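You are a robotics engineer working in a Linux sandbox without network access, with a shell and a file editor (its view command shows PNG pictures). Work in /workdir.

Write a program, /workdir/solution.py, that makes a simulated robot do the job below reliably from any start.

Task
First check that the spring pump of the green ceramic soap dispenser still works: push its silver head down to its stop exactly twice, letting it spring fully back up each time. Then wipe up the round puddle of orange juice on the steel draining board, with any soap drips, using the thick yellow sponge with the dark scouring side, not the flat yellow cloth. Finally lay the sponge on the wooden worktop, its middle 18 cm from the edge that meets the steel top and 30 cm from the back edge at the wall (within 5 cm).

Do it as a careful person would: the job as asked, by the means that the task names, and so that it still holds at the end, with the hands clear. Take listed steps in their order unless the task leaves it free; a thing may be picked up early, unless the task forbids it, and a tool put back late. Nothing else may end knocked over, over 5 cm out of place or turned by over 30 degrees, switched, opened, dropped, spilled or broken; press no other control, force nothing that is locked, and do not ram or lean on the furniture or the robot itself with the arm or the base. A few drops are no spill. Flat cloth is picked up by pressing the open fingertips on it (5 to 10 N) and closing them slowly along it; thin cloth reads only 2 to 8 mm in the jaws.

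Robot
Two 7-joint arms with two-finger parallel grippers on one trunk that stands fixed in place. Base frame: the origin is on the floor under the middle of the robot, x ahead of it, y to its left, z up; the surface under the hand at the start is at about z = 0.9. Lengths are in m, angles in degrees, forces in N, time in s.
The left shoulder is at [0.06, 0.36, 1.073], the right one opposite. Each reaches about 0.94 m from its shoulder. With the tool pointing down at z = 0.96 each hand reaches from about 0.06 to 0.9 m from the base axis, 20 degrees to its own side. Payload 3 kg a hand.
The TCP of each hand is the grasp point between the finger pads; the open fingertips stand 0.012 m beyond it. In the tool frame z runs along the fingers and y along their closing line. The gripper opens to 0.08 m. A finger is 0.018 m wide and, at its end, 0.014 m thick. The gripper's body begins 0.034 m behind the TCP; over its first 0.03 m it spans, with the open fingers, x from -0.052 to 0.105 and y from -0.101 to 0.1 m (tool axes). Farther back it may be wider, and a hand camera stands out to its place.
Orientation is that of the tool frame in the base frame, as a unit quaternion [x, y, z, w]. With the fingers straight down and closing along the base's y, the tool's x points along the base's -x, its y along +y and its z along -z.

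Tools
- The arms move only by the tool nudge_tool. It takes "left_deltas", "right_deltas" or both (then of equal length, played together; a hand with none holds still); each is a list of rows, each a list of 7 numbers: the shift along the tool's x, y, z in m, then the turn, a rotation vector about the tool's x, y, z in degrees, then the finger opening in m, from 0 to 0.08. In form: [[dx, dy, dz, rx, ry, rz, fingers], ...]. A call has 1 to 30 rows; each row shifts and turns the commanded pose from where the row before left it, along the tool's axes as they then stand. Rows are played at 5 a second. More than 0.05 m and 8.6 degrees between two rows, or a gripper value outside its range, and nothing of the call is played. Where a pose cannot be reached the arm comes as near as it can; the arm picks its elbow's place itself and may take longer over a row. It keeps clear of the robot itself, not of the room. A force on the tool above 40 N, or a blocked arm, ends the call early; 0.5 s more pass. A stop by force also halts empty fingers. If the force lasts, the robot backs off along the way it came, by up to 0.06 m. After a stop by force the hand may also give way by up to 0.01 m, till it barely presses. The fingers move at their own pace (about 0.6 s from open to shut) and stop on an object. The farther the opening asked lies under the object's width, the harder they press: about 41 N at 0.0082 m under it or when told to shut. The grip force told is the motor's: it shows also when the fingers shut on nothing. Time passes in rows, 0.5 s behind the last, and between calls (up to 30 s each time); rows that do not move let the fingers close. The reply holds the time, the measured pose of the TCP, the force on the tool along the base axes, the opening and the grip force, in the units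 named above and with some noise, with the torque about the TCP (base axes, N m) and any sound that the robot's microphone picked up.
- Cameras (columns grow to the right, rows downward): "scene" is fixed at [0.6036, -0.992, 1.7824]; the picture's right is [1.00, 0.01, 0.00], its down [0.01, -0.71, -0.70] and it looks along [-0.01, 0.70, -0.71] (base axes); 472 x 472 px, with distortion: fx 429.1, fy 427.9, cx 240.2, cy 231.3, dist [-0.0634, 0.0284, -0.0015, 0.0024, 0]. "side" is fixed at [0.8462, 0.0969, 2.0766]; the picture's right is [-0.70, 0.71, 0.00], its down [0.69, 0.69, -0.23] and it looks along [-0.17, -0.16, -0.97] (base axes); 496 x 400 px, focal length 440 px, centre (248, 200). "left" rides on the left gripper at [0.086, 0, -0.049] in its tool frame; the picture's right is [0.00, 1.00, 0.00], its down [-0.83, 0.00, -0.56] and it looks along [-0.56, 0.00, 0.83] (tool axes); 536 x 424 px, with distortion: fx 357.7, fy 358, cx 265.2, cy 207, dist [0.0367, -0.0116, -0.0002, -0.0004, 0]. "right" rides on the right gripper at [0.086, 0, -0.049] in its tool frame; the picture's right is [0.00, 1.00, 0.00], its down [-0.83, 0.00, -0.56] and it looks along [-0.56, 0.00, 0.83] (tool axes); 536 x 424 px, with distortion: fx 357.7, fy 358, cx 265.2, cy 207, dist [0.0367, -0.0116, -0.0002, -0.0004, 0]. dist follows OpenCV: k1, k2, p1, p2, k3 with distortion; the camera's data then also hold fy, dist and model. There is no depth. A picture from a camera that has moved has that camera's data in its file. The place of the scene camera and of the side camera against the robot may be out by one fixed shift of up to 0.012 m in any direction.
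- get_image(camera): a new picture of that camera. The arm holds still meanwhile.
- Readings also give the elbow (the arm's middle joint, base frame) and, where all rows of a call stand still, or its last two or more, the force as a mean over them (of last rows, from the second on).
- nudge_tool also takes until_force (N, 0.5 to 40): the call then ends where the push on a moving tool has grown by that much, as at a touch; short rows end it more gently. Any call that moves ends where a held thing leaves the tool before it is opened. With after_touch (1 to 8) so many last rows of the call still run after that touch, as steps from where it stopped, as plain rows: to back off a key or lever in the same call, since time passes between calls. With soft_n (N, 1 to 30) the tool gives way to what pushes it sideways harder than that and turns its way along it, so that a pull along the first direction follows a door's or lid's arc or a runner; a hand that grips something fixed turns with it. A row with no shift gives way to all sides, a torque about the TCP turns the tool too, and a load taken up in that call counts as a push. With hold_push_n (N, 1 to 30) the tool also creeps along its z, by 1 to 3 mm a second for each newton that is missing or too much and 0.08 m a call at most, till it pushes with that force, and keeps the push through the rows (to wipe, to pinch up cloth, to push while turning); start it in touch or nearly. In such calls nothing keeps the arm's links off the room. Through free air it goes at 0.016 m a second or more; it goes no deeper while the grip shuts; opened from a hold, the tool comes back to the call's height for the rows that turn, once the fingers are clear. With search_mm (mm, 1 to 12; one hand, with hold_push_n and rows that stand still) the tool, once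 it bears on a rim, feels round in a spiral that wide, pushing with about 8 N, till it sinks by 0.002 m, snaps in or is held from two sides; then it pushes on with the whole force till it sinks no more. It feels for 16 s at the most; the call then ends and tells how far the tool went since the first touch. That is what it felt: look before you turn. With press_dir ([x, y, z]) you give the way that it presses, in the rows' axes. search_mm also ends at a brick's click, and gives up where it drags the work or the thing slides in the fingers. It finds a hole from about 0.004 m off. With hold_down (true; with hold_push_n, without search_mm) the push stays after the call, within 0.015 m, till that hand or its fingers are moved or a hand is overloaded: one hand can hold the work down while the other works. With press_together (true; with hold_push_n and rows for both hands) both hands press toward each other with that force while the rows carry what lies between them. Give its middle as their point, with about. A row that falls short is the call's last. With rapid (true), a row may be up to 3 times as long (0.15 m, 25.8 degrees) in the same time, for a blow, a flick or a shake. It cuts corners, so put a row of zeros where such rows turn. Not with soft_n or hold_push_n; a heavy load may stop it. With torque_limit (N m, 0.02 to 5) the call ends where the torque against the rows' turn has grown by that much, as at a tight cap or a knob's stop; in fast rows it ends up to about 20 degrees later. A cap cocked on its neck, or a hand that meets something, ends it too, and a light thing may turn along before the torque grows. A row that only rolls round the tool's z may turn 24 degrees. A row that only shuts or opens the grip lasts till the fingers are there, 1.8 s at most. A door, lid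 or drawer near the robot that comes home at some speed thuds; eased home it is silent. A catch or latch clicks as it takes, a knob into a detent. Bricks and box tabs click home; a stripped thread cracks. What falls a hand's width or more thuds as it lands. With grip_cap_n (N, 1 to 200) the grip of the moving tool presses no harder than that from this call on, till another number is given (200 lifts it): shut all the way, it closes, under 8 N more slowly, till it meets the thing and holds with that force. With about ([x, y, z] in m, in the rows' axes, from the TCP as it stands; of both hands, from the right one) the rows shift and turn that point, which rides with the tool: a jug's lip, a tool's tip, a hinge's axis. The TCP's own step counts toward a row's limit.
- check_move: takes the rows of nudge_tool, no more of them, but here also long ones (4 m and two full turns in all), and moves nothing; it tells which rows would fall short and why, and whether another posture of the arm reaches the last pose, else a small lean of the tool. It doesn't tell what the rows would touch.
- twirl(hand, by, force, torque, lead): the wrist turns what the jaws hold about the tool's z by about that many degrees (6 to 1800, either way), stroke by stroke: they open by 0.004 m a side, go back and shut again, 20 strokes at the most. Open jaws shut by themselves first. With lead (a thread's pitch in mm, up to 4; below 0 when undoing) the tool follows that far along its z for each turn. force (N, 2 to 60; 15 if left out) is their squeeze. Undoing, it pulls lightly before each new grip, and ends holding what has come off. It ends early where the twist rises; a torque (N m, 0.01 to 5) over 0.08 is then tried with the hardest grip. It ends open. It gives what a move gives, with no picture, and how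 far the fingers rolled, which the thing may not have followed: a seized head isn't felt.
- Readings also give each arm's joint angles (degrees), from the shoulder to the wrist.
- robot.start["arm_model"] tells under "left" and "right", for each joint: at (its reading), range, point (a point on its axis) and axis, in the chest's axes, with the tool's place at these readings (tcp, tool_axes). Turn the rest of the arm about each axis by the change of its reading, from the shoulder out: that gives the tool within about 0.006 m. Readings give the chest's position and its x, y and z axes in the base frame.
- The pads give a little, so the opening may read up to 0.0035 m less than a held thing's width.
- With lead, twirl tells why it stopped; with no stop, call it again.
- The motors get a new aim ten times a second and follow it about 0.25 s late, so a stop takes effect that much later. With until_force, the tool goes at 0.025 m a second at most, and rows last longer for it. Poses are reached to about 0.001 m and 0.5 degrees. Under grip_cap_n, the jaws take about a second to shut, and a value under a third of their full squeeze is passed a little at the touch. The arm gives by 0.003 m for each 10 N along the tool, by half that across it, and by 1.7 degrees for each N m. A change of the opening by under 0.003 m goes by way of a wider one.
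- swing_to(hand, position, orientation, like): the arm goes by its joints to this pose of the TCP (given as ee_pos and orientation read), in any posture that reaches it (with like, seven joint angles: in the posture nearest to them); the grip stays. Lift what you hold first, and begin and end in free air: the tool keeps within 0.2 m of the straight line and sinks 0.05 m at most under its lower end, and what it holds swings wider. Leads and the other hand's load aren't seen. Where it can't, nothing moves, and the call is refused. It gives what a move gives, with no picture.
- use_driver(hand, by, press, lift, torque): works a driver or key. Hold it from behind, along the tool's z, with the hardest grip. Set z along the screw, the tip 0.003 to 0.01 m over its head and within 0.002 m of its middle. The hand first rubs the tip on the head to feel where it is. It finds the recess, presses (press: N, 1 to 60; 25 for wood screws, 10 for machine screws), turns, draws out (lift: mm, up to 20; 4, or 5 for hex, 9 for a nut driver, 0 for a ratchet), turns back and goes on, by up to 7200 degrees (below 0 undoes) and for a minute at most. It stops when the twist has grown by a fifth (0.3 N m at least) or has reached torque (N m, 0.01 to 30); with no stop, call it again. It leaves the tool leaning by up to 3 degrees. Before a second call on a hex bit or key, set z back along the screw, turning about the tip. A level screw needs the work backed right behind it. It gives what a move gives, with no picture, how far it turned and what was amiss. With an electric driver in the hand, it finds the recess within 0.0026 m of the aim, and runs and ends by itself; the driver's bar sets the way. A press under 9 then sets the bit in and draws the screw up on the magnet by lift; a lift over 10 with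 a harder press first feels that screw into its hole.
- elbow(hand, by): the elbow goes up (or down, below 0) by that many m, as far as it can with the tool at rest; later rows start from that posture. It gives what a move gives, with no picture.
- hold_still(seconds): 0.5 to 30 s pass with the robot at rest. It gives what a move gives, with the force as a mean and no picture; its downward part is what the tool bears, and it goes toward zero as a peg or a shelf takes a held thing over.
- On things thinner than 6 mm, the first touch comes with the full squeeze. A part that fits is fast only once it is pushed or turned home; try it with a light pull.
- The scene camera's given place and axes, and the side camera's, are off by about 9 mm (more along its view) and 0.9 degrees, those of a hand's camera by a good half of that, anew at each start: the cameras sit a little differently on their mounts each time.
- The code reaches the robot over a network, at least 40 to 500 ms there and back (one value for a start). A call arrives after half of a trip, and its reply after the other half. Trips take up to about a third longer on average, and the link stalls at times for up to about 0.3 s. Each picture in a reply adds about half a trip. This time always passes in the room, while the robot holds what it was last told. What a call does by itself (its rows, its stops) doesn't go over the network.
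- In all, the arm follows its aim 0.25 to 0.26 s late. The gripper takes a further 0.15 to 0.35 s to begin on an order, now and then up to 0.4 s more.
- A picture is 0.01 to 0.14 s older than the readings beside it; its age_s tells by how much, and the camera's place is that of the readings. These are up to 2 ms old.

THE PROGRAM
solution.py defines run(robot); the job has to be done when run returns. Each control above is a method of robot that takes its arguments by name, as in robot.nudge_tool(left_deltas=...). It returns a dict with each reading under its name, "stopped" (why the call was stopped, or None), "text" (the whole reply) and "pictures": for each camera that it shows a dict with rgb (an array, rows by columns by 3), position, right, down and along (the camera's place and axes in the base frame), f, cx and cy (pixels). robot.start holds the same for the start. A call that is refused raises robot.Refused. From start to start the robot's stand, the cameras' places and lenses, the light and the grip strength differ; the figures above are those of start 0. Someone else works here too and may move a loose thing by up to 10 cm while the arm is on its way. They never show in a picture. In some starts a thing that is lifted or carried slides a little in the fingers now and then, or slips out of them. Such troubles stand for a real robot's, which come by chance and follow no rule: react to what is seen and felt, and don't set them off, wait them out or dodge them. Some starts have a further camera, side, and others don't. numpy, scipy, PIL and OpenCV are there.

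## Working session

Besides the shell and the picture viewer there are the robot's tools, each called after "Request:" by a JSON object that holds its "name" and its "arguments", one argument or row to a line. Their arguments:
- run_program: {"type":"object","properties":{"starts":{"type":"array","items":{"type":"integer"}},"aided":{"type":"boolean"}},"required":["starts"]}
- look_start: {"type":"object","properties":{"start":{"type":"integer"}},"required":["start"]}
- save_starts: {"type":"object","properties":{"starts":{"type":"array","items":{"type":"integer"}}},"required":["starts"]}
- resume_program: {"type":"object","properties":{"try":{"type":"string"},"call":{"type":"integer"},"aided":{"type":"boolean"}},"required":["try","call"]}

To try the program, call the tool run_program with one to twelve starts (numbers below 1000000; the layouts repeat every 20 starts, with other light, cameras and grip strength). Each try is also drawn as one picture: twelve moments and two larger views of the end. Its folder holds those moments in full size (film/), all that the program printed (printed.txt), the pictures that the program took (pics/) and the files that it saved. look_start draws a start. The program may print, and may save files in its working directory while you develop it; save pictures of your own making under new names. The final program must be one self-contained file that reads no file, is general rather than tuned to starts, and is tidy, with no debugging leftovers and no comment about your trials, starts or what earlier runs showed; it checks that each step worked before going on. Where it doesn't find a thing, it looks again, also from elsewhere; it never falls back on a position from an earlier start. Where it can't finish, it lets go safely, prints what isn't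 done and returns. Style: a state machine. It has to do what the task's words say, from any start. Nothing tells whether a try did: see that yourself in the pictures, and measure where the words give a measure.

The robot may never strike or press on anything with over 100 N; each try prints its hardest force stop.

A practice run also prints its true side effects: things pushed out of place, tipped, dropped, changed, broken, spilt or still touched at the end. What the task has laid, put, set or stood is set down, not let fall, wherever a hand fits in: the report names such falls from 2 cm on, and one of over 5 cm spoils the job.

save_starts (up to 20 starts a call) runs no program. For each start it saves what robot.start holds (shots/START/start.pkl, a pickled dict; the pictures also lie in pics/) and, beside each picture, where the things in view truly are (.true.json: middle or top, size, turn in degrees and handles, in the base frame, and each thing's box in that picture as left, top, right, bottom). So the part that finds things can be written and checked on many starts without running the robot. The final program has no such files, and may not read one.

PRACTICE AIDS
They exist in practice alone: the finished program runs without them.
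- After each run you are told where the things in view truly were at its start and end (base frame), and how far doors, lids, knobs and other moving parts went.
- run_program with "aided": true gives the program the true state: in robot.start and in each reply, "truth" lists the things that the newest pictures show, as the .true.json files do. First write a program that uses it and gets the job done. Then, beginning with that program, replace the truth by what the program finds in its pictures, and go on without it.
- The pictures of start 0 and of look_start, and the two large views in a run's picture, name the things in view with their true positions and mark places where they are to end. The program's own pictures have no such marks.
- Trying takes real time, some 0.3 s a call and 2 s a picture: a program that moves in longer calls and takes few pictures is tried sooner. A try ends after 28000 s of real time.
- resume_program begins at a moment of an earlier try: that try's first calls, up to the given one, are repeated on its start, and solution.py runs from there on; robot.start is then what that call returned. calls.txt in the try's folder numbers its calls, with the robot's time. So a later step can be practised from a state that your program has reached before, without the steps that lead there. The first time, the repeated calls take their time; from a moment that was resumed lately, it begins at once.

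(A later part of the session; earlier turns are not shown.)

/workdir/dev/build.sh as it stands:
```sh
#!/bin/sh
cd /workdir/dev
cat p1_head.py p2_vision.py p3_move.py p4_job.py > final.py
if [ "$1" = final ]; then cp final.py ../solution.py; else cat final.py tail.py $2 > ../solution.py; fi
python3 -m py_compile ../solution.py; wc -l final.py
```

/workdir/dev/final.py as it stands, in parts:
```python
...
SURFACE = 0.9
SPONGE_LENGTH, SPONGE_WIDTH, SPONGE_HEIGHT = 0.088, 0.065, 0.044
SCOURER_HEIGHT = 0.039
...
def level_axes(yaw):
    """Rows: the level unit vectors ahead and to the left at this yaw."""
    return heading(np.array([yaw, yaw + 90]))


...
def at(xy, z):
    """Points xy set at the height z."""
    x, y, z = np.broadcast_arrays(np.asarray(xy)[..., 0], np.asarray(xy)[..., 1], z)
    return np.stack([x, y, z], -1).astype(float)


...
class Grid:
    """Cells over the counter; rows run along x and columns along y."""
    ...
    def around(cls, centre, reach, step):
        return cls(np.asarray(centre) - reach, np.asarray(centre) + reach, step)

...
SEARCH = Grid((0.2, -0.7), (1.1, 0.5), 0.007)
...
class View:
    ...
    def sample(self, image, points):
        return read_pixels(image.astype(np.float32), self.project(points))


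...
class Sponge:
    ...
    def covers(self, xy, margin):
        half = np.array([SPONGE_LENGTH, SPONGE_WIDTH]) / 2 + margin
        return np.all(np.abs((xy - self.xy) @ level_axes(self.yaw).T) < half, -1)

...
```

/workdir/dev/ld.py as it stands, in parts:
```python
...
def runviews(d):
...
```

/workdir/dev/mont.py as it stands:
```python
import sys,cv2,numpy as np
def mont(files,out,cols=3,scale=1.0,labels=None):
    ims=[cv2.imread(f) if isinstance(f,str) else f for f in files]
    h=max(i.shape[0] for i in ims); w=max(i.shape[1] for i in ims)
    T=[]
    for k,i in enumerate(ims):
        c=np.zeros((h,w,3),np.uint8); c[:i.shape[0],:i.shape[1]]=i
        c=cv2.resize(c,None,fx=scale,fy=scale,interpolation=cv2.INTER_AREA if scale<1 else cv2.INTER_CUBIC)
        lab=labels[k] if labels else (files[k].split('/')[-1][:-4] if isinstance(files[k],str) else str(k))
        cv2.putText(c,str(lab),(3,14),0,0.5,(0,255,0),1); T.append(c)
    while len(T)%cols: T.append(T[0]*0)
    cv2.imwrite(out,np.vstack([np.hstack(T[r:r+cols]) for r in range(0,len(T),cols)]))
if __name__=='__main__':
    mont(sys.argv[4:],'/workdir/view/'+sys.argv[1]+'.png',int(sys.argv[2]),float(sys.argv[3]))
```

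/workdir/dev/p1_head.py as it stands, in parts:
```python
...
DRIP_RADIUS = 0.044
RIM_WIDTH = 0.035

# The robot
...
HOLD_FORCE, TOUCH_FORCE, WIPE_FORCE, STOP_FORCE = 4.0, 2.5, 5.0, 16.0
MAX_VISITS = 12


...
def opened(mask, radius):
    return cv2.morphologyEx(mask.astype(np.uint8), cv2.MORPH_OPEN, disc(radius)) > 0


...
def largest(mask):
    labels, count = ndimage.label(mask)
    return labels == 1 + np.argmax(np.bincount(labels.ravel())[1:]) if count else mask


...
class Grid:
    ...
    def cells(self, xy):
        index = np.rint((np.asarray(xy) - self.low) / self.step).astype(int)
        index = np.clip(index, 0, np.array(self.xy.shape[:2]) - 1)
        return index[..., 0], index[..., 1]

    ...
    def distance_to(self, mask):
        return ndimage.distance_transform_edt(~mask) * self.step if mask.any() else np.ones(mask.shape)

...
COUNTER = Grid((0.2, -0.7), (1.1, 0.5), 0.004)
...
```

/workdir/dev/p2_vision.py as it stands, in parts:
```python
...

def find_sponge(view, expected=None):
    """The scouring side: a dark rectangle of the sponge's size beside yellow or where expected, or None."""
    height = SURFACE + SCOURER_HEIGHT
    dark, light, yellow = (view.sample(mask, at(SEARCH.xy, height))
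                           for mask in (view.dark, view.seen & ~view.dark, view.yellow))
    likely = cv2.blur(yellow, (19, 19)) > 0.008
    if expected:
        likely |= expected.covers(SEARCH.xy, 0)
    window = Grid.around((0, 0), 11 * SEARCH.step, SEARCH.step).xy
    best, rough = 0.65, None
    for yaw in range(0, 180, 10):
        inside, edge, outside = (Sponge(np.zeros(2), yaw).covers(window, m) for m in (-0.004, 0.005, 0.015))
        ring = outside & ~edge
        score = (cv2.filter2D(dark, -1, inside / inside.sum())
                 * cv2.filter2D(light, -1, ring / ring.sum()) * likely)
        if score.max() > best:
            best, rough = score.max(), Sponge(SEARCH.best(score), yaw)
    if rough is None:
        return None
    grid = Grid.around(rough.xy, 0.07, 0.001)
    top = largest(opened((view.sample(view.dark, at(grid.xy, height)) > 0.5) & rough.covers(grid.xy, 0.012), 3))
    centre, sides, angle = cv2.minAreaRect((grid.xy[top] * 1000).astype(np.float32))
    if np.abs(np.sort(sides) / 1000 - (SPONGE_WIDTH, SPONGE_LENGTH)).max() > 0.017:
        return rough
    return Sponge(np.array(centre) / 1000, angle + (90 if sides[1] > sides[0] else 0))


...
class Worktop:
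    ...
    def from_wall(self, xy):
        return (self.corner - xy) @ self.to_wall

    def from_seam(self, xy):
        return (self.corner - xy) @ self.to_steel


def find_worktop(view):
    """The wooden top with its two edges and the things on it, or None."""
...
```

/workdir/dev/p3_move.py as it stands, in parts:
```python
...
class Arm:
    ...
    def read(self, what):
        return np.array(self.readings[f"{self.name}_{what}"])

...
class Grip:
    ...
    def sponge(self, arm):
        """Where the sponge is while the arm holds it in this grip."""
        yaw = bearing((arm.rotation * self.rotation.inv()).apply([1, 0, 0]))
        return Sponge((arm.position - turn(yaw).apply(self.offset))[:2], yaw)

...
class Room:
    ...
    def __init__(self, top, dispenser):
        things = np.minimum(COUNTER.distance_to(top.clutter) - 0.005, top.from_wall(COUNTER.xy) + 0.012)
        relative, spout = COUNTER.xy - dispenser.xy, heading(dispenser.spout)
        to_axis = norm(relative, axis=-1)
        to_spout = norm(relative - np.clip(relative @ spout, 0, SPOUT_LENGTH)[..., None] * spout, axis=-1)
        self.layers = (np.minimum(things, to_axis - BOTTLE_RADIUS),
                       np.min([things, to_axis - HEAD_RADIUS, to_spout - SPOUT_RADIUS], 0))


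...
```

View /workdir/view/a.png

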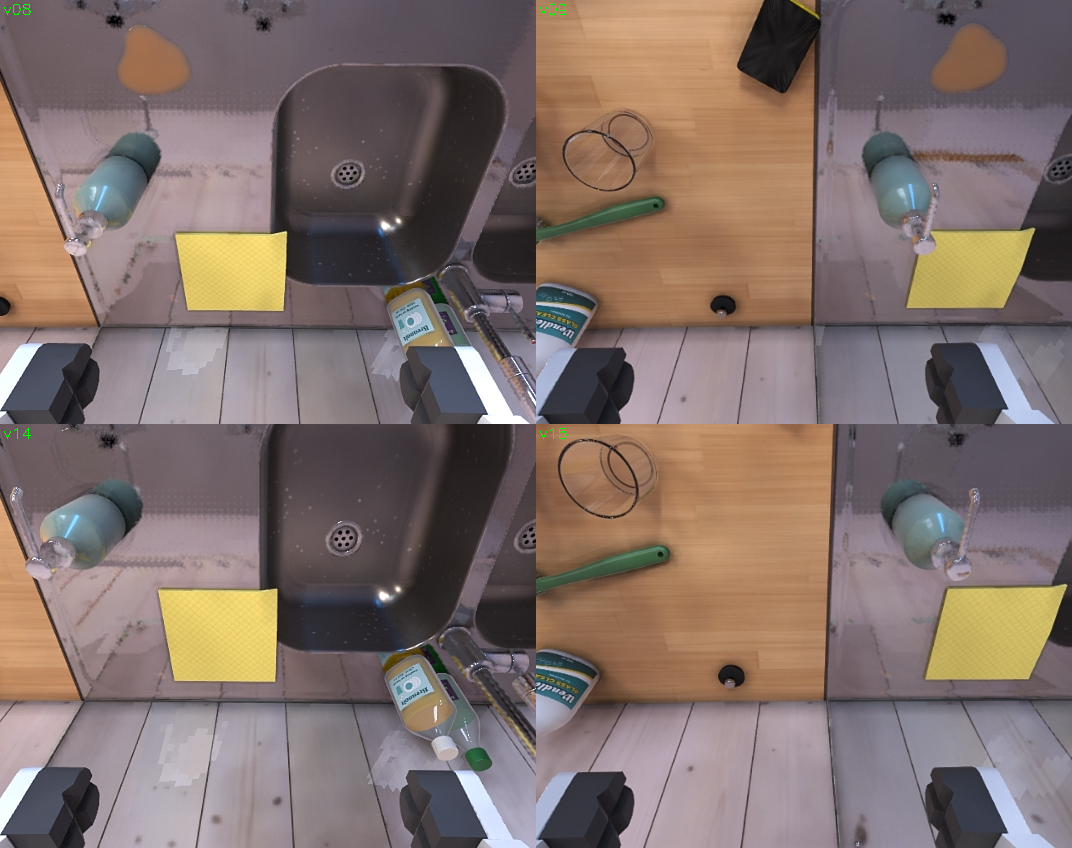

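```bash
cd /workdir; cat > dev/ts.py <<'E'
from ld import *
np.set_printoptions(precision=3)
def maps(view):
    height = SURFACE + SCOURER_HEIGHT
    P=at(SEARCH.xy, height)
    dark, light, yellow, seen = (view.sample(mask, P) for mask in (view.dark, view.seen & ~view.dark, view.yellow, view.seen))
    val=view.sample(view.value,P)
    likely = cv2.blur(yellow, (19, 19)) > 0.008
    window = Grid.around((0, 0), 11 * SEARCH.step, SEARCH.step).xy
    S=[];M=[];Vv=[]
    for yaw in range(0, 180, 10):
        inside, edge, outside = (Sponge(np.zeros(2), yaw).covers(window, m) for m in (-0.004, 0.005, 0.015))
        ring = outside & ~edge
        d=cv2.filter2D(dark, -1, inside / inside.sum())
        S.append(d* cv2.filter2D(light, -1, ring / ring.sum()))
        Vv.append(cv2.filter2D(val, -1, inside / inside.sum()))
    S=np.array(S);Vv=np.array(Vv); k=S.argmax(0)
    return S.max(0),np.take_along_axis(Vv,k[None],0)[0],likely
rows=[]
for d in sorted(glob.glob('/workdir/runs/00[67]_start*')):
    last=None
    for n,h,v,T in runviews(d):
        if 'scouring sponge' in T: last=np.array(T['scouring sponge']['centre'])
        if last is None: continue
        S,V,L=maps(v); dist=norm(SEARCH.xy-last[:2],axis=-1)
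        t=np.where(dist<0.02,S,0); f=np.where(dist>0.07,S,0)
        it=np.unravel_index(t.argmax(),t.shape); i=np.unravel_index(f.argmax(),f.shape)
        fl=f*L; il=np.unravel_index(fl.argmax(),f.shape)
        print(d[-9:],n,h[0],'z%.2f'%v.origin[2],'vis' if 'scouring sponge' in T else '   ',last,'true %.2f v%.2f L%d'%(t.max(),V[it],L[it]),'| false %.2f v%.2f'%(f.max(),V[i]),SEARCH.xy[i],'| gated %.2f'%fl.max(),SEARCH.xy[il])
E
cd dev; python3 ts.py > /tmp/sc.txt; wc -l /tmp/sc.txt; awk '/vis/' /tmp/sc.txt | cut -c1-150 | awk 'NR%2==0' | head -70
```

```text
233 /tmp/sc.txt
6_start11 v02 r z1.38 vis [0.807 0.203 0.924] true 0.00 v0.45 L1 | false 0.27 v0.84 [ 0.76  -0.273] | gated 0.24 [0.676 0.231]
6_start11 v04 l z1.13 vis [0.807 0.203 0.924] true 0.75 v0.17 L1 | false 0.10 v0.27 [0.823 0.273] | gated 0.10 [0.823 0.273]
6_start11 v06 l z1.16 vis [0.807 0.203 0.924] true 1.00 v0.21 L1 | false 0.23 v1.01 [0.802 0.133] | gated 0.23 [0.802 0.133]
6_start11 v08 l z1.38 vis [ 0.386 -0.038  0.918] true 1.00 v0.23 L1 | false 0.60 v0.29 [0.69  0.301] | gated 0.47 [0.697 0.434]
6_start11 v10 r z1.16 vis [ 0.386 -0.038  0.918] true 0.91 v0.23 L1 | false 0.12 v0.67 [ 0.452 -0.014] | gated 0.08 [ 0.361 -0.105]
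6_start11 v12 l z1.38 vis [ 0.502 -0.168  0.935] true 0.12 v1.11 L1 | false 0.60 v0.33 [0.69  0.301] | gated 0.51 [0.704 0.413]
6_start11 v14 l z1.38 vis [ 0.593 -0.267  0.921] true 0.00 v0.09 L1 | false 0.60 v0.30 [0.69  0.301] | gated 0.48 [0.697 0.413]
6_start11 v16 r z1.16 vis [ 0.593 -0.267  0.921] true 0.88 v0.21 L0 | false 0.17 v0.78 [ 0.578 -0.336] | gated 0.00 [ 0.2 -0.7]
6_start11 v18 r z1.37 vis [ 0.593 -0.267  0.921] true 1.00 v0.17 L1 | false 0.32 v0.71 [ 0.767 -0.28 ] | gated 0.15 [ 0.578 -0.336]
6_start11 v20 l z1.39 vis [ 0.593 -0.267  0.921] true 0.01 v0.14 L1 | false 0.61 v0.30 [0.69  0.301] | gated 0.47 [0.697 0.413]
6_start11 v22 r z1.16 vis [ 0.593 -0.267  0.921] true 0.88 v0.21 L0 | false 0.17 v0.74 [ 0.606 -0.336] | gated 0.00 [ 0.2 -0.7]
6_start11 v24 r z1.37 vis [ 0.593 -0.267  0.921] true 1.00 v0.19 L1 | false 0.30 v0.77 [ 0.767 -0.28 ] | gated 0.15 [ 0.578 -0.336]
6_start11 v26 l z1.39 vis [ 0.593 -0.267  0.921] true 0.01 v0.15 L1 | false 0.61 v0.30 [0.69  0.301] | gated 0.48 [0.697 0.413]
6_start11 v28 r z1.16 vis [ 0.593 -0.267  0.921] true 1.00 v0.21 L0 | false 0.16 v0.84 [ 0.578 -0.336] | gated 0.00 [ 0.2 -0.7]
6_start11 v30 r z1.37 vis [ 0.593 -0.267  0.921] true 1.00 v0.17 L1 | false 0.32 v0.72 [ 0.767 -0.28 ] | gated 0.16 [ 0.578 -0.336]
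6_start11 v32 l z1.38 vis [ 0.593 -0.267  0.921] true 0.00 v0.01 L1 | false 0.61 v0.30 [0.69  0.301] | gated 0.47 [0.697 0.413]
6_start11 v34 r z1.16 vis [ 0.593 -0.267  0.921] true 0.88 v0.22 L0 | false 0.17 v0.81 [ 0.578 -0.336] | gated 0.00 [ 0.2 -0.7]
6_start11 v36 r z1.37 vis [ 0.593 -0.267  0.921] true 1.00 v0.17 L1 | false 0.31 v0.72 [ 0.767 -0.28 ] | gated 0.16 [ 0.578 -0.336]
6_start11 v38 l z1.39 vis [ 0.593 -0.267  0.921] true 0.02 v0.16 L1 | false 0.60 v0.30 [0.69  0.301] | gated 0.47 [0.697 0.434]
6_start11 v40 r z1.16 vis [ 0.593 -0.267  0.921] true 1.00 v0.22 L0 | false 0.16 v0.88 [ 0.578 -0.336] | gated 0.00 [ 0.2 -0.7]
6_start11 v42 r z1.37 vis [ 0.593 -0.267  0.921] true 1.00 v0.19 L1 | false 0.30 v0.76 [ 0.767 -0.28 ] | gated 0.15 [ 0.578 -0.336]
6_start12 v01 l z1.38 vis [0.807 0.153 0.924] true 0.99 v0.24 L1 | false 0.72 v0.34 [0.417 0.434] | gated 0.55 [0.683 0.238]
6_start12 v03 r z1.17 vis [0.807 0.153 0.924] true 0.91 v0.20 L1 | false 0.22 v0.63 [ 0.795 -0.266] | gated 0.16 [0.69  0.182]
6_start12 v05 r z1.13 vis [0.807 0.153 0.924] true 0.73 v0.20 L1 | false 0.14 v0.97 [0.739 0.133] | gated 0.14 [0.739 0.133]
6_start12 v07 l z1.04 vis [0.807 0.153 0.924] true 1.00 v0.17 L1 | false 0.21 v0.95 [0.823 0.084] | gated 0.09 [0.858 0.203]
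6_start12 v09 r z1.38 vis [ 0.403 -0.182  0.921] true 1.00 v0.21 L1 | false 0.57 v0.23 [0.676 0.224] | gated 0.12 [ 0.333 -0.175]
6_start12 v11 r z1.00 vis [ 0.403 -0.182  0.921] true 0.91 v0.13 L1 | false 0.24 v0.75 [ 0.634 -0.259] | gated 0.13 [ 0.333 -0.189]
6_start12 v13 r z1.20 vis [ 0.593 -0.312  0.921] true 1.00 v0.21 L1 | false 0.12 v0.88 [ 0.62  -0.378] | gated 0.05 [ 0.571 -0.245]
6_start13 v02 r z1.37 vis [0.807 0.203 0.924] true 0.00 v0.44 L1 | false 0.30 v0.78 [ 0.774 -0.273] | gated 0.10 [0.704 0.238]
6_start13 v04 l z1.12 vis [0.807 0.203 0.924] true 0.74 v0.24 L1 | false 0.16 v1.02 [0.746 0.168] | gated 0.16 [0.746 0.168]
6_start13 v06 l z1.16 vis [0.807 0.203 0.924] true 1.00 v0.29 L1 | false 0.23 v1.19 [ 0.823 -0.175] | gated 0.16 [0.816 0.133]
6_start13 v08 l z1.38 vis [ 0.389 -0.133  0.921] true 0.18 v0.34 L1 | false 0.60 v0.36 [0.676 0.294] | gated 0.49 [0.683 0.413]
6_start13 v10 r z1.16 vis [ 0.389 -0.133  0.921] true 1.00 v0.20 L1 | false 0.31 v0.61 [ 0.753 -0.238] | gated 0.04 [ 0.347 -0.077]
6_start13 v12 r z1.37 vis [ 0.389 -0.133  0.921] true 0.96 v0.23 L1 | false 0.31 v0.71 [ 0.781 -0.273] | gated 0.06 [ 0.347 -0.077]
6_start13 v14 l z1.37 vis [ 0.389 -0.133  0.921] true 0.16 v0.26 L1 | false 0.61 v0.31 [0.676 0.294] | gated 0.46 [0.683 0.413]
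6_start13 v16 r z1.16 vis [ 0.389 -0.133  0.921] true 1.00 v0.23 L1 | false 0.28 v0.69 [ 0.746 -0.245] | gated 0.03 [ 0.319 -0.14 ]
6_start13 v18 r z1.38 vis [ 0.389 -0.133  0.921] true 0.96 v0.23 L1 | false 0.33 v0.74 [ 0.774 -0.266] | gated 0.06 [ 0.347 -0.077]
6_start13 v20 l z1.37 vis [ 0.389 -0.133  0.921] true 0.19 v0.33 L1 | false 0.61 v0.35 [0.676 0.294] | gated 0.48 [0.683 0.413]
6_start13 v22 r z1.16 vis [ 0.389 -0.133  0.921] true 1.00 v0.23 L1 | false 0.27 v0.70 [ 0.746 -0.245] | gated 0.04 [ 0.347 -0.077]
6_start13 v24 r z1.38 vis [ 0.389 -0.133  0.921] true 0.97 v0.23 L1 | false 0.32 v0.71 [ 0.781 -0.273] | gated 0.05 [ 0.347 -0.077]
6_start13 v26 l z1.37 vis [ 0.389 -0.133  0.921] true 0.12 v0.25 L1 | false 0.60 v0.37 [0.676 0.294] | gated 0.56 [0.69  0.406]
6_start13 v28 r z1.16 vis [ 0.389 -0.133  0.921] true 1.00 v0.22 L1 | false 0.32 v0.64 [ 0.753 -0.245] | gated 0.04 [ 0.347 -0.077]
6_start13 v30 r z1.37 vis [ 0.389 -0.133  0.921] true 0.98 v0.21 L1 | false 0.33 v0.70 [ 0.774 -0.273] | gated 0.07 [ 0.347 -0.077]
6_start13 v32 l z1.37 vis [ 0.389 -0.133  0.921] true 0.13 v0.26 L1 | false 0.59 v0.38 [0.676 0.301] | gated 0.57 [0.69  0.399]
6_start13 v34 r z1.16 vis [ 0.389 -0.133  0.921] true 1.00 v0.22 L1 | false 0.32 v0.62 [ 0.753 -0.245] | gated 0.04 [ 0.347 -0.077]
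6_start13 v36 r z1.37 vis [ 0.389 -0.133  0.921] true 0.96 v0.24 L1 | false 0.31 v0.73 [ 0.781 -0.273] | gated 0.05 [ 0.347 -0.077]
6_start13 v38 l z1.38 vis [ 0.389 -0.133  0.921] true 0.21 v0.37 L1 | false 0.60 v0.38 [0.676 0.294] | gated 0.58 [0.69  0.406]
6_start13 v40 r z1.16 vis [ 0.389 -0.133  0.921] true 1.00 v0.20 L1 | false 0.32 v0.61 [ 0.753 -0.238] | gated 0.04 [ 0.347 -0.077]
6_start13 v42 l z1.37 vis [ 0.515 -0.153  0.936] true 0.27 v0.61 L1 | false 0.65 v0.39 [0.662 0.294] | gated 0.63 [0.683 0.406]
6_start14 v01 l z1.38 vis [0.807 0.153 0.924] true 1.00 v0.24 L1 | false 0.72 v0.31 [0.417 0.441] | gated 0.56 [0.676 0.252]
6_start14 v03 r z1.16 vis [0.807 0.153 0.924] true 0.90 v0.24 L1 | false 0.21 v0.74 [ 0.788 -0.266] | gated 0.11 [0.746 0.112]
6_start14 v05 r z1.12 vis [0.807 0.153 0.924] true 0.68 v0.20 L1 | false 0.13 v1.04 [0.739 0.133] | gated 0.13 [0.739 0.133]
6_start14 v07 l z1.04 vis [0.807 0.153 0.924] true 1.00 v0.18 L1 | false 0.21 v1.03 [0.823 0.084] | gated 0.07 [0.802 0.224]
6_start14 v09 r z1.38 vis [ 0.387 -0.089  0.918] true 1.00 v0.28 L1 | false 0.59 v0.30 [0.676 0.217] | gated 0.10 [ 0.459 -0.091]
6_start14 v11 r z0.99 vis [ 0.387 -0.089  0.918] true 0.88 v0.16 L1 | false 0.15 v0.76 [ 0.459 -0.084] | gated 0.14 [ 0.319 -0.112]
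6_start14 v13 r z1.19 vis [ 0.586 -0.314  0.921] true 1.00 v0.22 L1 | false 0.18 v0.76 [ 0.592 -0.385] | gated 0.06 [ 0.529 -0.273]
start1021 v02 r z1.38 vis [0.807 0.153 0.924] true 0.00 v0.66 L0 | false 0.48 v0.39 [0.697 0.224] | gated 0.00 [ 0.2 -0.7]
start1021 v04 r z1.12 vis [0.807 0.153 0.924] true 0.71 v0.21 L1 | false 0.07 v0.28 [0.809 0.224] | gated 0.07 [0.809 0.224]
start1021 v06 l z1.16 vis [0.807 0.153 0.924] true 1.00 v0.24 L1 | false 0.23 v0.91 [ 0.83  -0.245] | gated 0.20 [0.795 0.084]
start1021 v08 l z1.38 vis [ 0.372 -0.198  0.921] true 0.00 v0.00 L0 | false 0.82 v0.41 [0.431 0.434] | gated 0.76 [0.69  0.357]
start1021 v10 l z1.16 vis [ 0.372 -0.198  0.921] true 0.00 v-0.00 L0 | false 0.75 v0.35 [0.725 0.364] | gated 0.75 [0.725 0.364]
start1021 v12 l z1.38 vis [ 0.372 -0.198  0.921] true 0.00 v0.00 L0 | false 0.76 v0.38 [0.445 0.441] | gated 0.67 [0.697 0.357]
start1021 v14 l z1.17 vis [ 0.372 -0.198  0.921] true 0.00 v-0.00 L0 | false 0.77 v0.35 [0.627 0.273] | gated 0.00 [ 0.2 -0.7]
start1021 v16 r z1.38 vis [ 0.372 -0.198  0.921] true 0.94 v0.28 L0 | false 0.53 v0.31 [0.69  0.224] | gated 0.00 [ 0.2 -0.7]
start1021 v18 l z1.38 vis [ 0.372 -0.198  0.921] true 0.00 v-0.00 L0 | false 0.76 v0.39 [0.438 0.441] | gated 0.73 [0.697 0.357]
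start1021 v20 l z1.16 vis [ 0.372 -0.198  0.921] true 0.00 v-0.00 L0 | false 0.75 v0.33 [0.627 0.273] | gated 0.00 [ 0.2 -0.7]
start1021 v22 r z1.38 vis [ 0.372 -0.198  0.921] true 0.95 v0.26 L1 | false 0.50 v0.27 [0.69  0.224] | gated 0.06 [ 0.34  -0.133]
start1021 v24 r z1.00 vis [ 0.372 -0.198  0.921] true 0.83 v0.24 L1 | false 0.39 v0.48 [ 0.305 -0.168] | gated 0.09 [ 0.431 -0.238]
start1021 v26 r z1.13 vis [ 0.603 -0.309  0.921] true 0.96 v0.21 L1 | false 0.21 v0.77 [ 0.585 -0.378] | gated 0.07 [ 0.599 -0.238]
7_start15 v02 r z1.37 vis [0.807 0.203 0.924] true 0.35 v0.44 L1 | false 0.33 v0.79 [ 0.774 -0.28 ] | gated 0.28 [0.697 0.238]
```

```bash
cd /workdir; cat > dev/ts.py <<'E'
from ld import *
np.set_printoptions(precision=2)
def maps(view):
    height = SURFACE + SCOURER_HEIGHT
    P=at(SEARCH.xy, height)
    seen=view.sample(view.seen,P)>0.99
    lv=np.log(view.sample(view.value,P)+0.02)*seen
    seen=seen.astype(np.float32)
    dark, light = (view.sample(mask, P) for mask in (view.dark, view.seen & ~view.dark))
    window = Grid.around((0, 0), 11 * SEARCH.step, SEARCH.step).xy
    S=[];C=[]
    def mean(k):
        k=k/k.sum(); w=cv2.filter2D(seen,-1,k); return np.where(w>0.2,cv2.filter2D(lv,-1,k)/np.maximum(w,1e-3),np.nan)
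    for yaw in range(0, 180, 10):
        inside, edge, outside = (Sponge(np.zeros(2), yaw).covers(window, m) for m in (-0.004, 0.005, 0.015))
        ring = outside & ~edge
        S.append(cv2.filter2D(dark, -1, inside / inside.sum())* cv2.filter2D(light, -1, ring / ring.sum()))
        loc=window@level_axes(yaw).T/[SPONGE_LENGTH/2,SPONGE_WIDTH/2]
        mi=mean(inside)
        C.append(np.sort(np.stack([mean(ring&(s*loc[...,a]>np.abs(loc[...,1-a])))-mi for a in(0,1) for s in(-1,1)],-1),-1))
    S=np.array(S);C=np.array(C); k=S.argmax(0)
    return S.max(0),np.take_along_axis(C,k[None,...,None],0)[0]
for d in sorted(glob.glob('/workdir/runs/00[67]_start*')):
    last=None
    for n,h,v,T in runviews(d):
        if 'scouring sponge' in T: last=np.array(T['scouring sponge']['centre'])
        if last is None or (int(n[1:])>14): continue
        S,C=maps(v); dist=norm(SEARCH.xy-last[:2],axis=-1)
        t=np.where(dist<0.02,S,0); f=np.where((dist>0.07)&(S>0.55),np.nan_to_num(C[...,0],nan=-1)+5,0)
        it=np.unravel_index(t.argmax(),t.shape); i=np.unravel_index(f.argmax(),f.shape)
        if t.max()>0.5: print('T %.2f'%C[it][0],d[-9:],n,h[0],'z%.2f'%v.origin[2],last,'%.2f'%t.max(),C[it])
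        if f.max()>0: print('F %.2f'%C[i][0],d[-9:],n,h[0],'z%.2f'%v.origin[2],SEARCH.xy[i],'%.2f'%S[i],C[i])
E
cd dev; python3 ts.py > /tmp/sc.txt; grep -c ^T /tmp/sc.txt; grep ^T /tmp/sc.txt | sort -k2 -n | head -14; grep -c ^F /tmp/sc.txt; grep ^F /tmp/sc.txt | sort -k2 -n -r | head -12
```

```text
118
T -0.01 7_start15 v05 l z1.13 [0.81 0.2  0.92] 0.57 [-0.01  0.99  1.21  1.53]
T 0.07 7_start15 v04 l z1.13 [0.81 0.2  0.92] 0.60 [0.07 0.74 1.17 1.56]
T 0.17 7_start16 v05 r z1.12 [0.81 0.15 0.92] 0.73 [0.17 1.23 1.29 1.59]
T 0.20 7_start18 v11 r z0.99 [ 0.35 -0.2   0.92] 0.81 [0.2  1.26 1.39 1.57]
T 0.21 6_start13 v04 l z1.12 [0.81 0.2  0.92] 0.74 [0.21 1.3  1.32 1.62]
T 0.21 6_start13 v05 l z1.12 [0.81 0.2  0.92] 0.71 [0.21 1.3  1.33 1.61]
T 0.23 7_start17 v05 l z1.12 [0.81 0.2  0.92] 0.68 [0.23 1.29 1.5  1.63]
T 0.32 7_start19 v11 r z0.99 [ 0.39 -0.15  0.92] 0.85 [0.32 1.21 1.45 1.75]
T 0.39 7_start17 v11 r z1.00 [ 0.39 -0.15  0.92] 0.85 [0.39 1.14 1.48 1.67]
T 0.49 7_start19 v05 l z1.12 [0.81 0.2  0.92] 0.57 [0.49 1.37 1.51 1.66]
T 0.58 start1021 v04 r z1.12 [0.81 0.15 0.92] 0.71 [0.58 1.   1.26 1.63]
T 0.59 start1021 v05 r z1.12 [0.81 0.15 0.92] 0.63 [0.59 0.6  1.24 1.62]
T 0.66 7_start15 v11 r z0.99 [ 0.35 -0.15  0.92] 0.87 [0.66 1.87 2.1  2.16]
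T 0.69 7_start18 v02 r z1.37 [0.81 0.15 0.92] 0.74 [0.69 1.07 1.34 1.63]
55
F 0.44 start1021 v11 l z1.16 [0.72 0.29] 0.64 [0.44 0.47 0.47 1.37]
F 0.40 7_start16 v11 l z1.16 [0.63 0.28] 0.70 [0.4  0.42 0.6  0.94]
F 0.35 start1021 v14 l z1.17 [0.71 0.29] 0.65 [0.35 0.62 0.67 1.49]
F 0.35 7_start16 v10 l z1.16 [0.72 0.4 ] 0.65 [0.35 0.41 0.55 1.  ]
F 0.34 start1021 v10 l z1.16 [0.72 0.41] 0.59 [0.34 0.36 0.42 0.94]
F 0.34 6_start14 v12 l z1.39 [0.44 0.45] 0.67 [0.34 0.35 0.88 0.89]
F 0.32 7_start18 v12 l z1.38 [0.55 0.43] 0.66 [0.32 0.35 0.73 1.05]
F 0.32 7_start18 v08 l z1.38 [0.55 0.43] 0.65 [0.32 0.35 0.7  1.05]
F 0.32 6_start14 v08 l z1.38 [0.55 0.44] 0.65 [0.32 0.35 0.76 1.07]
F 0.32 6_start14 v01 l z1.38 [0.44 0.45] 0.67 [0.32 0.34 0.86 0.86]
F 0.30 7_start18 v01 l z1.39 [0.55 0.43] 0.64 [0.3  0.36 0.71 1.06]
F 0.30 7_start16 v14 l z1.40 [0.47 0.45] 0.64 [0.3  0.3  0.5  0.71]
```

```bash
cd /workdir/dev; cat > ts.py <<'E'
from ld import *
np.set_printoptions(precision=3)
ims=[]
for n,h,v,T in runviews('/workdir/runs/007_start16'):
    if n in('v08','v14'):
        G=Grid((0.25,-0.3),(1.0,0.7),0.002)
        im=np.stack([v.sample(v.picture['rgb'][...,c],at(G.xy,SURFACE)) for c in (2,1,0)],-1).astype(np.uint8).copy()
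        for x in np.arange(0.3,1.0,0.1):
            r=int((x-0.25)/0.002); cv2.line(im,(0,r),(8,r),(0,255,0)); cv2.putText(im,'%.1f'%x,(10,r+4),0,0.35,(0,255,0))
        for y in np.arange(-0.2,0.7,0.1):
            c=int((y+0.3)/0.002); cv2.line(im,(c,0),(c,400),(0,160,0)); cv2.putText(im,'%.1f'%y,(c-8,12),0,0.35,(0,255,0))
        ims.append(im)
        print({k:(t['centre'],t.get('size')) for k,t in T.items()})
cv2.imwrite('/workdir/view/a.png',np.hstack(ims))
E
python3 ts.py
```

```text
Traceback (most recent call last):
  File "/workdir/dev/ts.py", line 13, in <module>
    print({k:(t['centre'],t.get('size')) for k,t in T.items()})
              ~^^^^^^^^^^
KeyError: 'centre'
```

View /workdir/view/a.png

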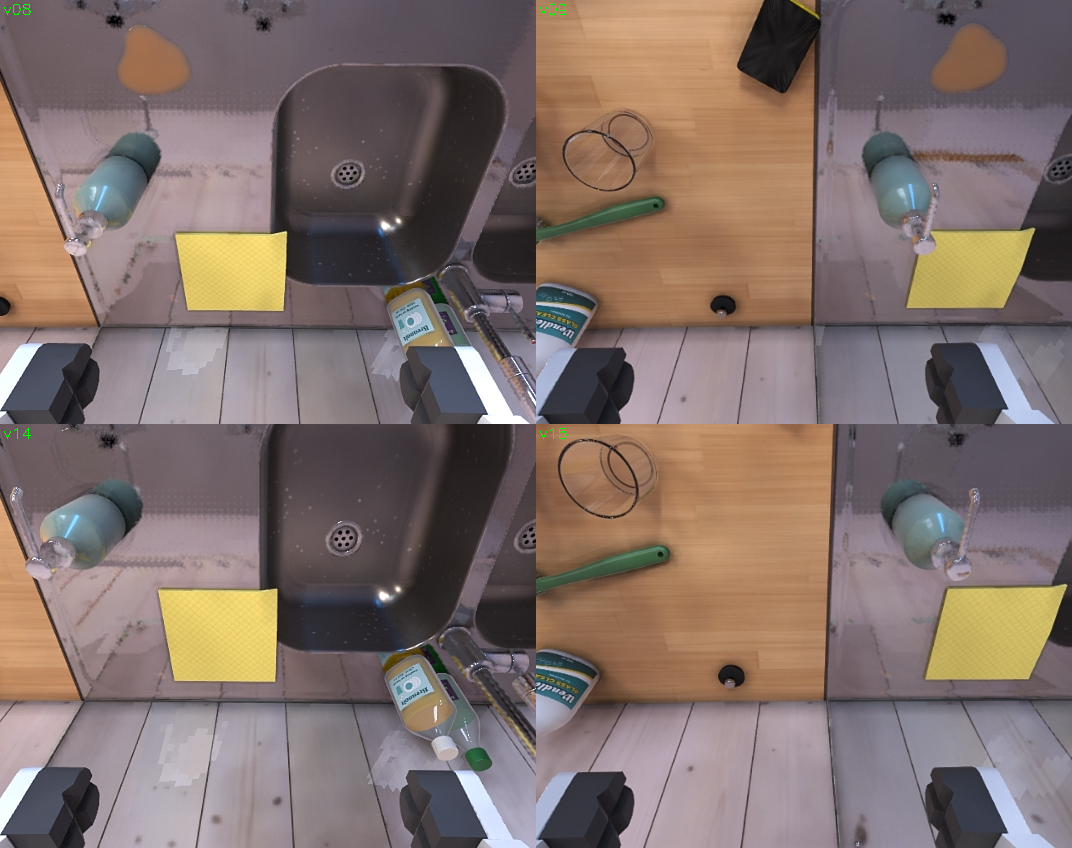

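```bash
cd /workdir/dev; sed -i "s/print({k:(t\['centre'\],t.get('size')) for k,t in T.items()})/print({k:(t.get('centre'),t.get('size')) for k,t in T.items()})/" ts.py; python3 ts.py
```

```text
{'soap pump': ([0.53, -0.03, 1.053], None), 'scouring sponge': ([0.352, -0.197, 0.921], None), 'narrow wooden worktop': (None, [0.4, 0.54]), 'soap dispenser': ([0.545, -0.03, 0.96], [0.076, 0.076, 0.126])}
{'soap pump': ([0.53, -0.03, 1.053], None), 'scouring sponge': ([0.352, -0.197, 0.921], None), 'narrow wooden worktop': (None, [0.4, 0.54]), 'tap spout': ([0.696, 0.5, 1.173], None), 'soap dispenser': ([0.545, -0.03, 0.96], [0.076, 0.076, 0.126])}
```

View /workdir/view/a.png

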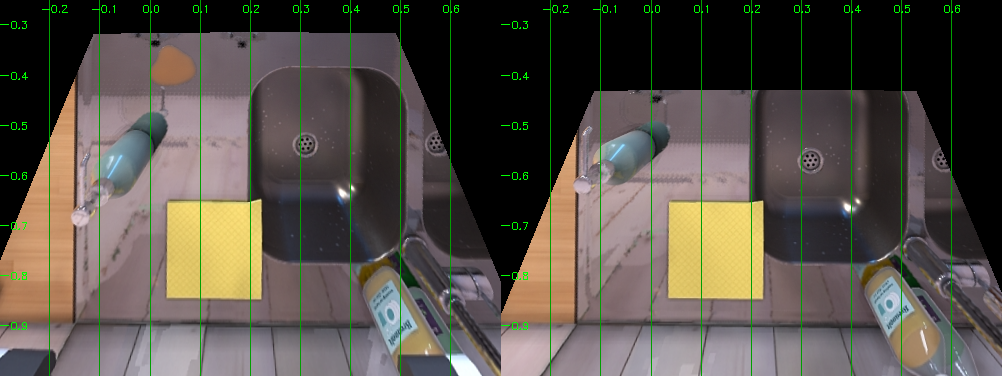

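```bash
cd /workdir/dev; cat > slide.py <<'E'
import re,sys,glob,numpy as np
for d in sorted(sum([glob.glob(a) for a in sys.argv[1:]],[])):
    tcp=None;out=[];hold=False;sp=None;bots=set()
    for l in open(d+'/log.txt'):
        m=re.match(r'\s+t([\d.]+) (\w) \d+ (\[\'.*?\'\])?\s*\[(.*?)\] F \[.*?\] g ([\d.]+) ([\d.]+)',l)
        if m:
            tcp=np.array(eval(m[4]));g=float(m[5]);h=0.02<g<0.06 and float(m[6])>4
            if h and not hold: out.append([m[2]])
            hold=h
        m=re.match(r'\s+truth scouring sponge \((\[.*?\])',l)
        if m and hold and tcp is not None:
            r=np.array(eval(m[1]))-tcp; out[-1].append((round(1000*np.hypot(*r[:2])),round(1000*r[2])))
        m=re.match(r'\s+truth soap dispenser \((\[.*?\])',l)
        if m: bots.add(m[1])
    print(d.split('/')[-1],len(bots),' '.join('%s d%d..%d z%d..%d'%(o[0],*[f(np.array(o[1:])[:,i]) for i in(0,1) for f in(min,max)]) for o in out if len(o)>1))
E
python3 slide.py '/workdir/runs/00[67]*'
python3 - <<'E'
import re
p=open('p1_head.py').read()
p=p.replace("RIM_WIDTH = 0.035\n","RIM_WIDTH, BOARD_WIDTH, SEAM_TO_TAP = 0.035, 0.35, 0.53\n")
p=p.replace("MAX_VISITS = 12\n","MAX_VISITS, MAX_KNOCKS = 12, 2\n")
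open('p1_head.py','w').write(p)
p=open('p2_vision.py').read()
a=p.index("def find_sponge("); b=p.index("    window = Grid.around((0, 0), 11")
p=p[:a]+'''def stands_out(view, sponge):
    """Whether its top is far darker than what lies beside three of its sides; a basin fades out instead."""
    side = np.column_stack([np.ones(9), np.linspace(-0.7, 0.7, 9)])
    sides = np.array([side, -side, side[:, ::-1], -side[:, ::-1]])
    half = np.array([SPONGE_LENGTH, SPONGE_WIDTH]) / 2
    inner, outer = (
        view.sample(view.value, at(sponge.xy + sides * (half + margin) @ level_axes(sponge.yaw),
                                   SURFACE + SCOURER_HEIGHT)).mean(1) for margin in (-0.016, 0.012))
    return np.sum(outer > 2.1 * inner) >= 3


def find_sponge(view, top, expected=None):
    """The scouring side: a dark rectangle of the sponge's size beside yellow or where expected, or None."""
    height = SURFACE + SCOURER_HEIGHT
    dark, light, yellow = (view.sample(mask, at(SEARCH.xy, height))
                           for mask in (view.dark, view.seen & ~view.dark, view.yellow))
    awaited = norm(SEARCH.xy - expected.xy, axis=-1) < 0.04 if expected else np.zeros(dark.shape, bool)
    likely = (awaited | (cv2.blur(yellow, (19, 19)) > 0.008)) & (top.from_seam(SEARCH.xy) > -BOARD_WIDTH - 0.06)
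'''+p[b:]
p=p.replace("""    if rough is None:
        return None
    grid = Grid.around(rough.xy, 0.07, 0.001)
    top = largest(opened((view.sample(view.dark, at(grid.xy, height)) > 0.5) & rough.covers(grid.xy, 0.012), 3))
    centre, sides, angle = cv2.minAreaRect((grid.xy[top] * 1000).astype(np.float32))
""","""    if rough is None or not (awaited[SEARCH.cells(rough.xy)] or stands_out(view, rough)):
        return None
    grid = Grid.around(rough.xy, 0.07, 0.001)
    pad = largest(opened((view.sample(view.dark, at(grid.xy, height)) > 0.5) & rough.covers(grid.xy, 0.012), 3))
    centre, sides, angle = cv2.minAreaRect((grid.xy[pad] * 1000).astype(np.float32))
""")
open('p2_vision.py','w').write(p)
p=open('p3_move.py').read()
p=p.replace("""        things = np.minimum(COUNTER.distance_to(top.clutter) - 0.005, top.from_wall(COUNTER.xy) + 0.012)
""","""        things = np.min([COUNTER.distance_to(top.clutter) - 0.005, top.from_wall(COUNTER.xy) + 0.012,
                         top.from_seam(COUNTER.xy) + SEAM_TO_TAP], 0)
""")
open('p3_move.py','w').write(p)
E
sh build.sh dev
cat > ts.py <<'E'
from ld import *
np.set_printoptions(precision=3)
bad=0;n_ok=0
for d in sorted(glob.glob('/workdir/runs/00[67]_start*')):
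    last=None;top=None
    V=list(runviews(d)); top=find_worktop(V[1][2])
    for n,h,v,T in V:
        if 'scouring sponge' in T: last=np.array(T['scouring sponge']['centre'])
        s=find_sponge(v,top)
        if s is not None and norm(s.xy-last[:2])>0.022: print('FALSE',d[-9:],n,h,s,last)
        elif s is not None: n_ok+=1
        elif v.origin[2]>1.14:
            e=find_sponge(v,top,Sponge(last[:2],0))
            if e is not None: print('only expected',d[-9:],n,h,'z%.2f'%v.origin[2],last,e.xy,stands_out(v,e))
print(n_ok)
E
python3 ts.py | cut -c1-150
```

```text
006_start11 1 l d5..6 z-15..-12 r d7..9 z-13..-8 r d8..8 z-12..-11
006_start12 1 l d6..7 z-16..-13 r d7..10 z-10..-6 r d8..9 z-10..-9
006_start13 1 l d5..6 z-15..-13 r d4..6 z-12..-7 r d5..5 z-12..-11
006_start14 1 l d5..5 z-15..-11 r d7..9 z-14..-10 r d8..9 z-14..-13
007_start1021 1 l d6..7 z-15..-12 r d3..5 z-9..-5 r d4..5 z-9..-8
007_start15 3 l d7..8 z-16..-13 r d5..7 z-10..-5 r d5..6 z-10..-9
007_start16 1 l d5..7 z-13..-11
007_start17 2 l d6..6 z-16..-13 r d7..9 z-11..-7 r d8..9 z-11..-10
007_start18 1 l d4..6 z-14..-11 r d4..7 z-11..-7 r d6..7 z-11..-9
007_start19 1 l d6..7 z-16..-13 r d5..8 z-11..-7 r d6..7 z-11..-10
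007_start2342 1 l d5..6 z-15..-12 r d6..9 z-14..-8 r d7..8 z-13..-11
007_start50763 2 l d4..5 z-14..-11 r d8..11 z-13..-8 r d10..10 z-12..-11
982 final.py
only expected 6_start11 v13 right z1.19 [ 0.593 -0.267  0.921] [ 0.591 -0.267] True
only expected 6_start11 v16 right z1.16 [ 0.593 -0.267  0.921] [ 0.591 -0.268] True
only expected 6_start11 v19 right z1.16 [ 0.593 -0.267  0.921] [ 0.591 -0.268] True
only expected 6_start11 v22 right z1.16 [ 0.593 -0.267  0.921] [ 0.592 -0.268] True
only expected 6_start11 v25 right z1.16 [ 0.593 -0.267  0.921] [ 0.592 -0.27 ] True
only expected 6_start11 v28 right z1.16 [ 0.593 -0.267  0.921] [ 0.592 -0.268] True
only expected 6_start11 v31 right z1.16 [ 0.593 -0.267  0.921] [ 0.592 -0.268] True
only expected 6_start11 v34 right z1.16 [ 0.593 -0.267  0.921] [ 0.592 -0.268] True
only expected 6_start11 v37 right z1.16 [ 0.593 -0.267  0.921] [ 0.592 -0.268] True
only expected 6_start11 v40 right z1.16 [ 0.593 -0.267  0.921] [ 0.592 -0.268] True
only expected 6_start11 v43 right z1.16 [ 0.593 -0.267  0.921] [ 0.591 -0.267] True
only expected 6_start13 v13 right z1.16 [ 0.389 -0.133  0.921] [ 0.392 -0.131] True
only expected 6_start13 v31 right z1.16 [ 0.389 -0.133  0.921] [ 0.392 -0.131] True
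only expected 6_start13 v43 right z1.19 [ 0.607 -0.257  0.921] [ 0.608 -0.26 ] True
only expected start1021 v16 right z1.38 [ 0.372 -0.198  0.921] [ 0.376 -0.196] True
only expected 7_start16 v09 right z1.37 [ 0.352 -0.197  0.921] [ 0.351 -0.198] True
only expected 7_start16 v13 right z1.37 [ 0.352 -0.197  0.921] [ 0.351 -0.198] True
141
```

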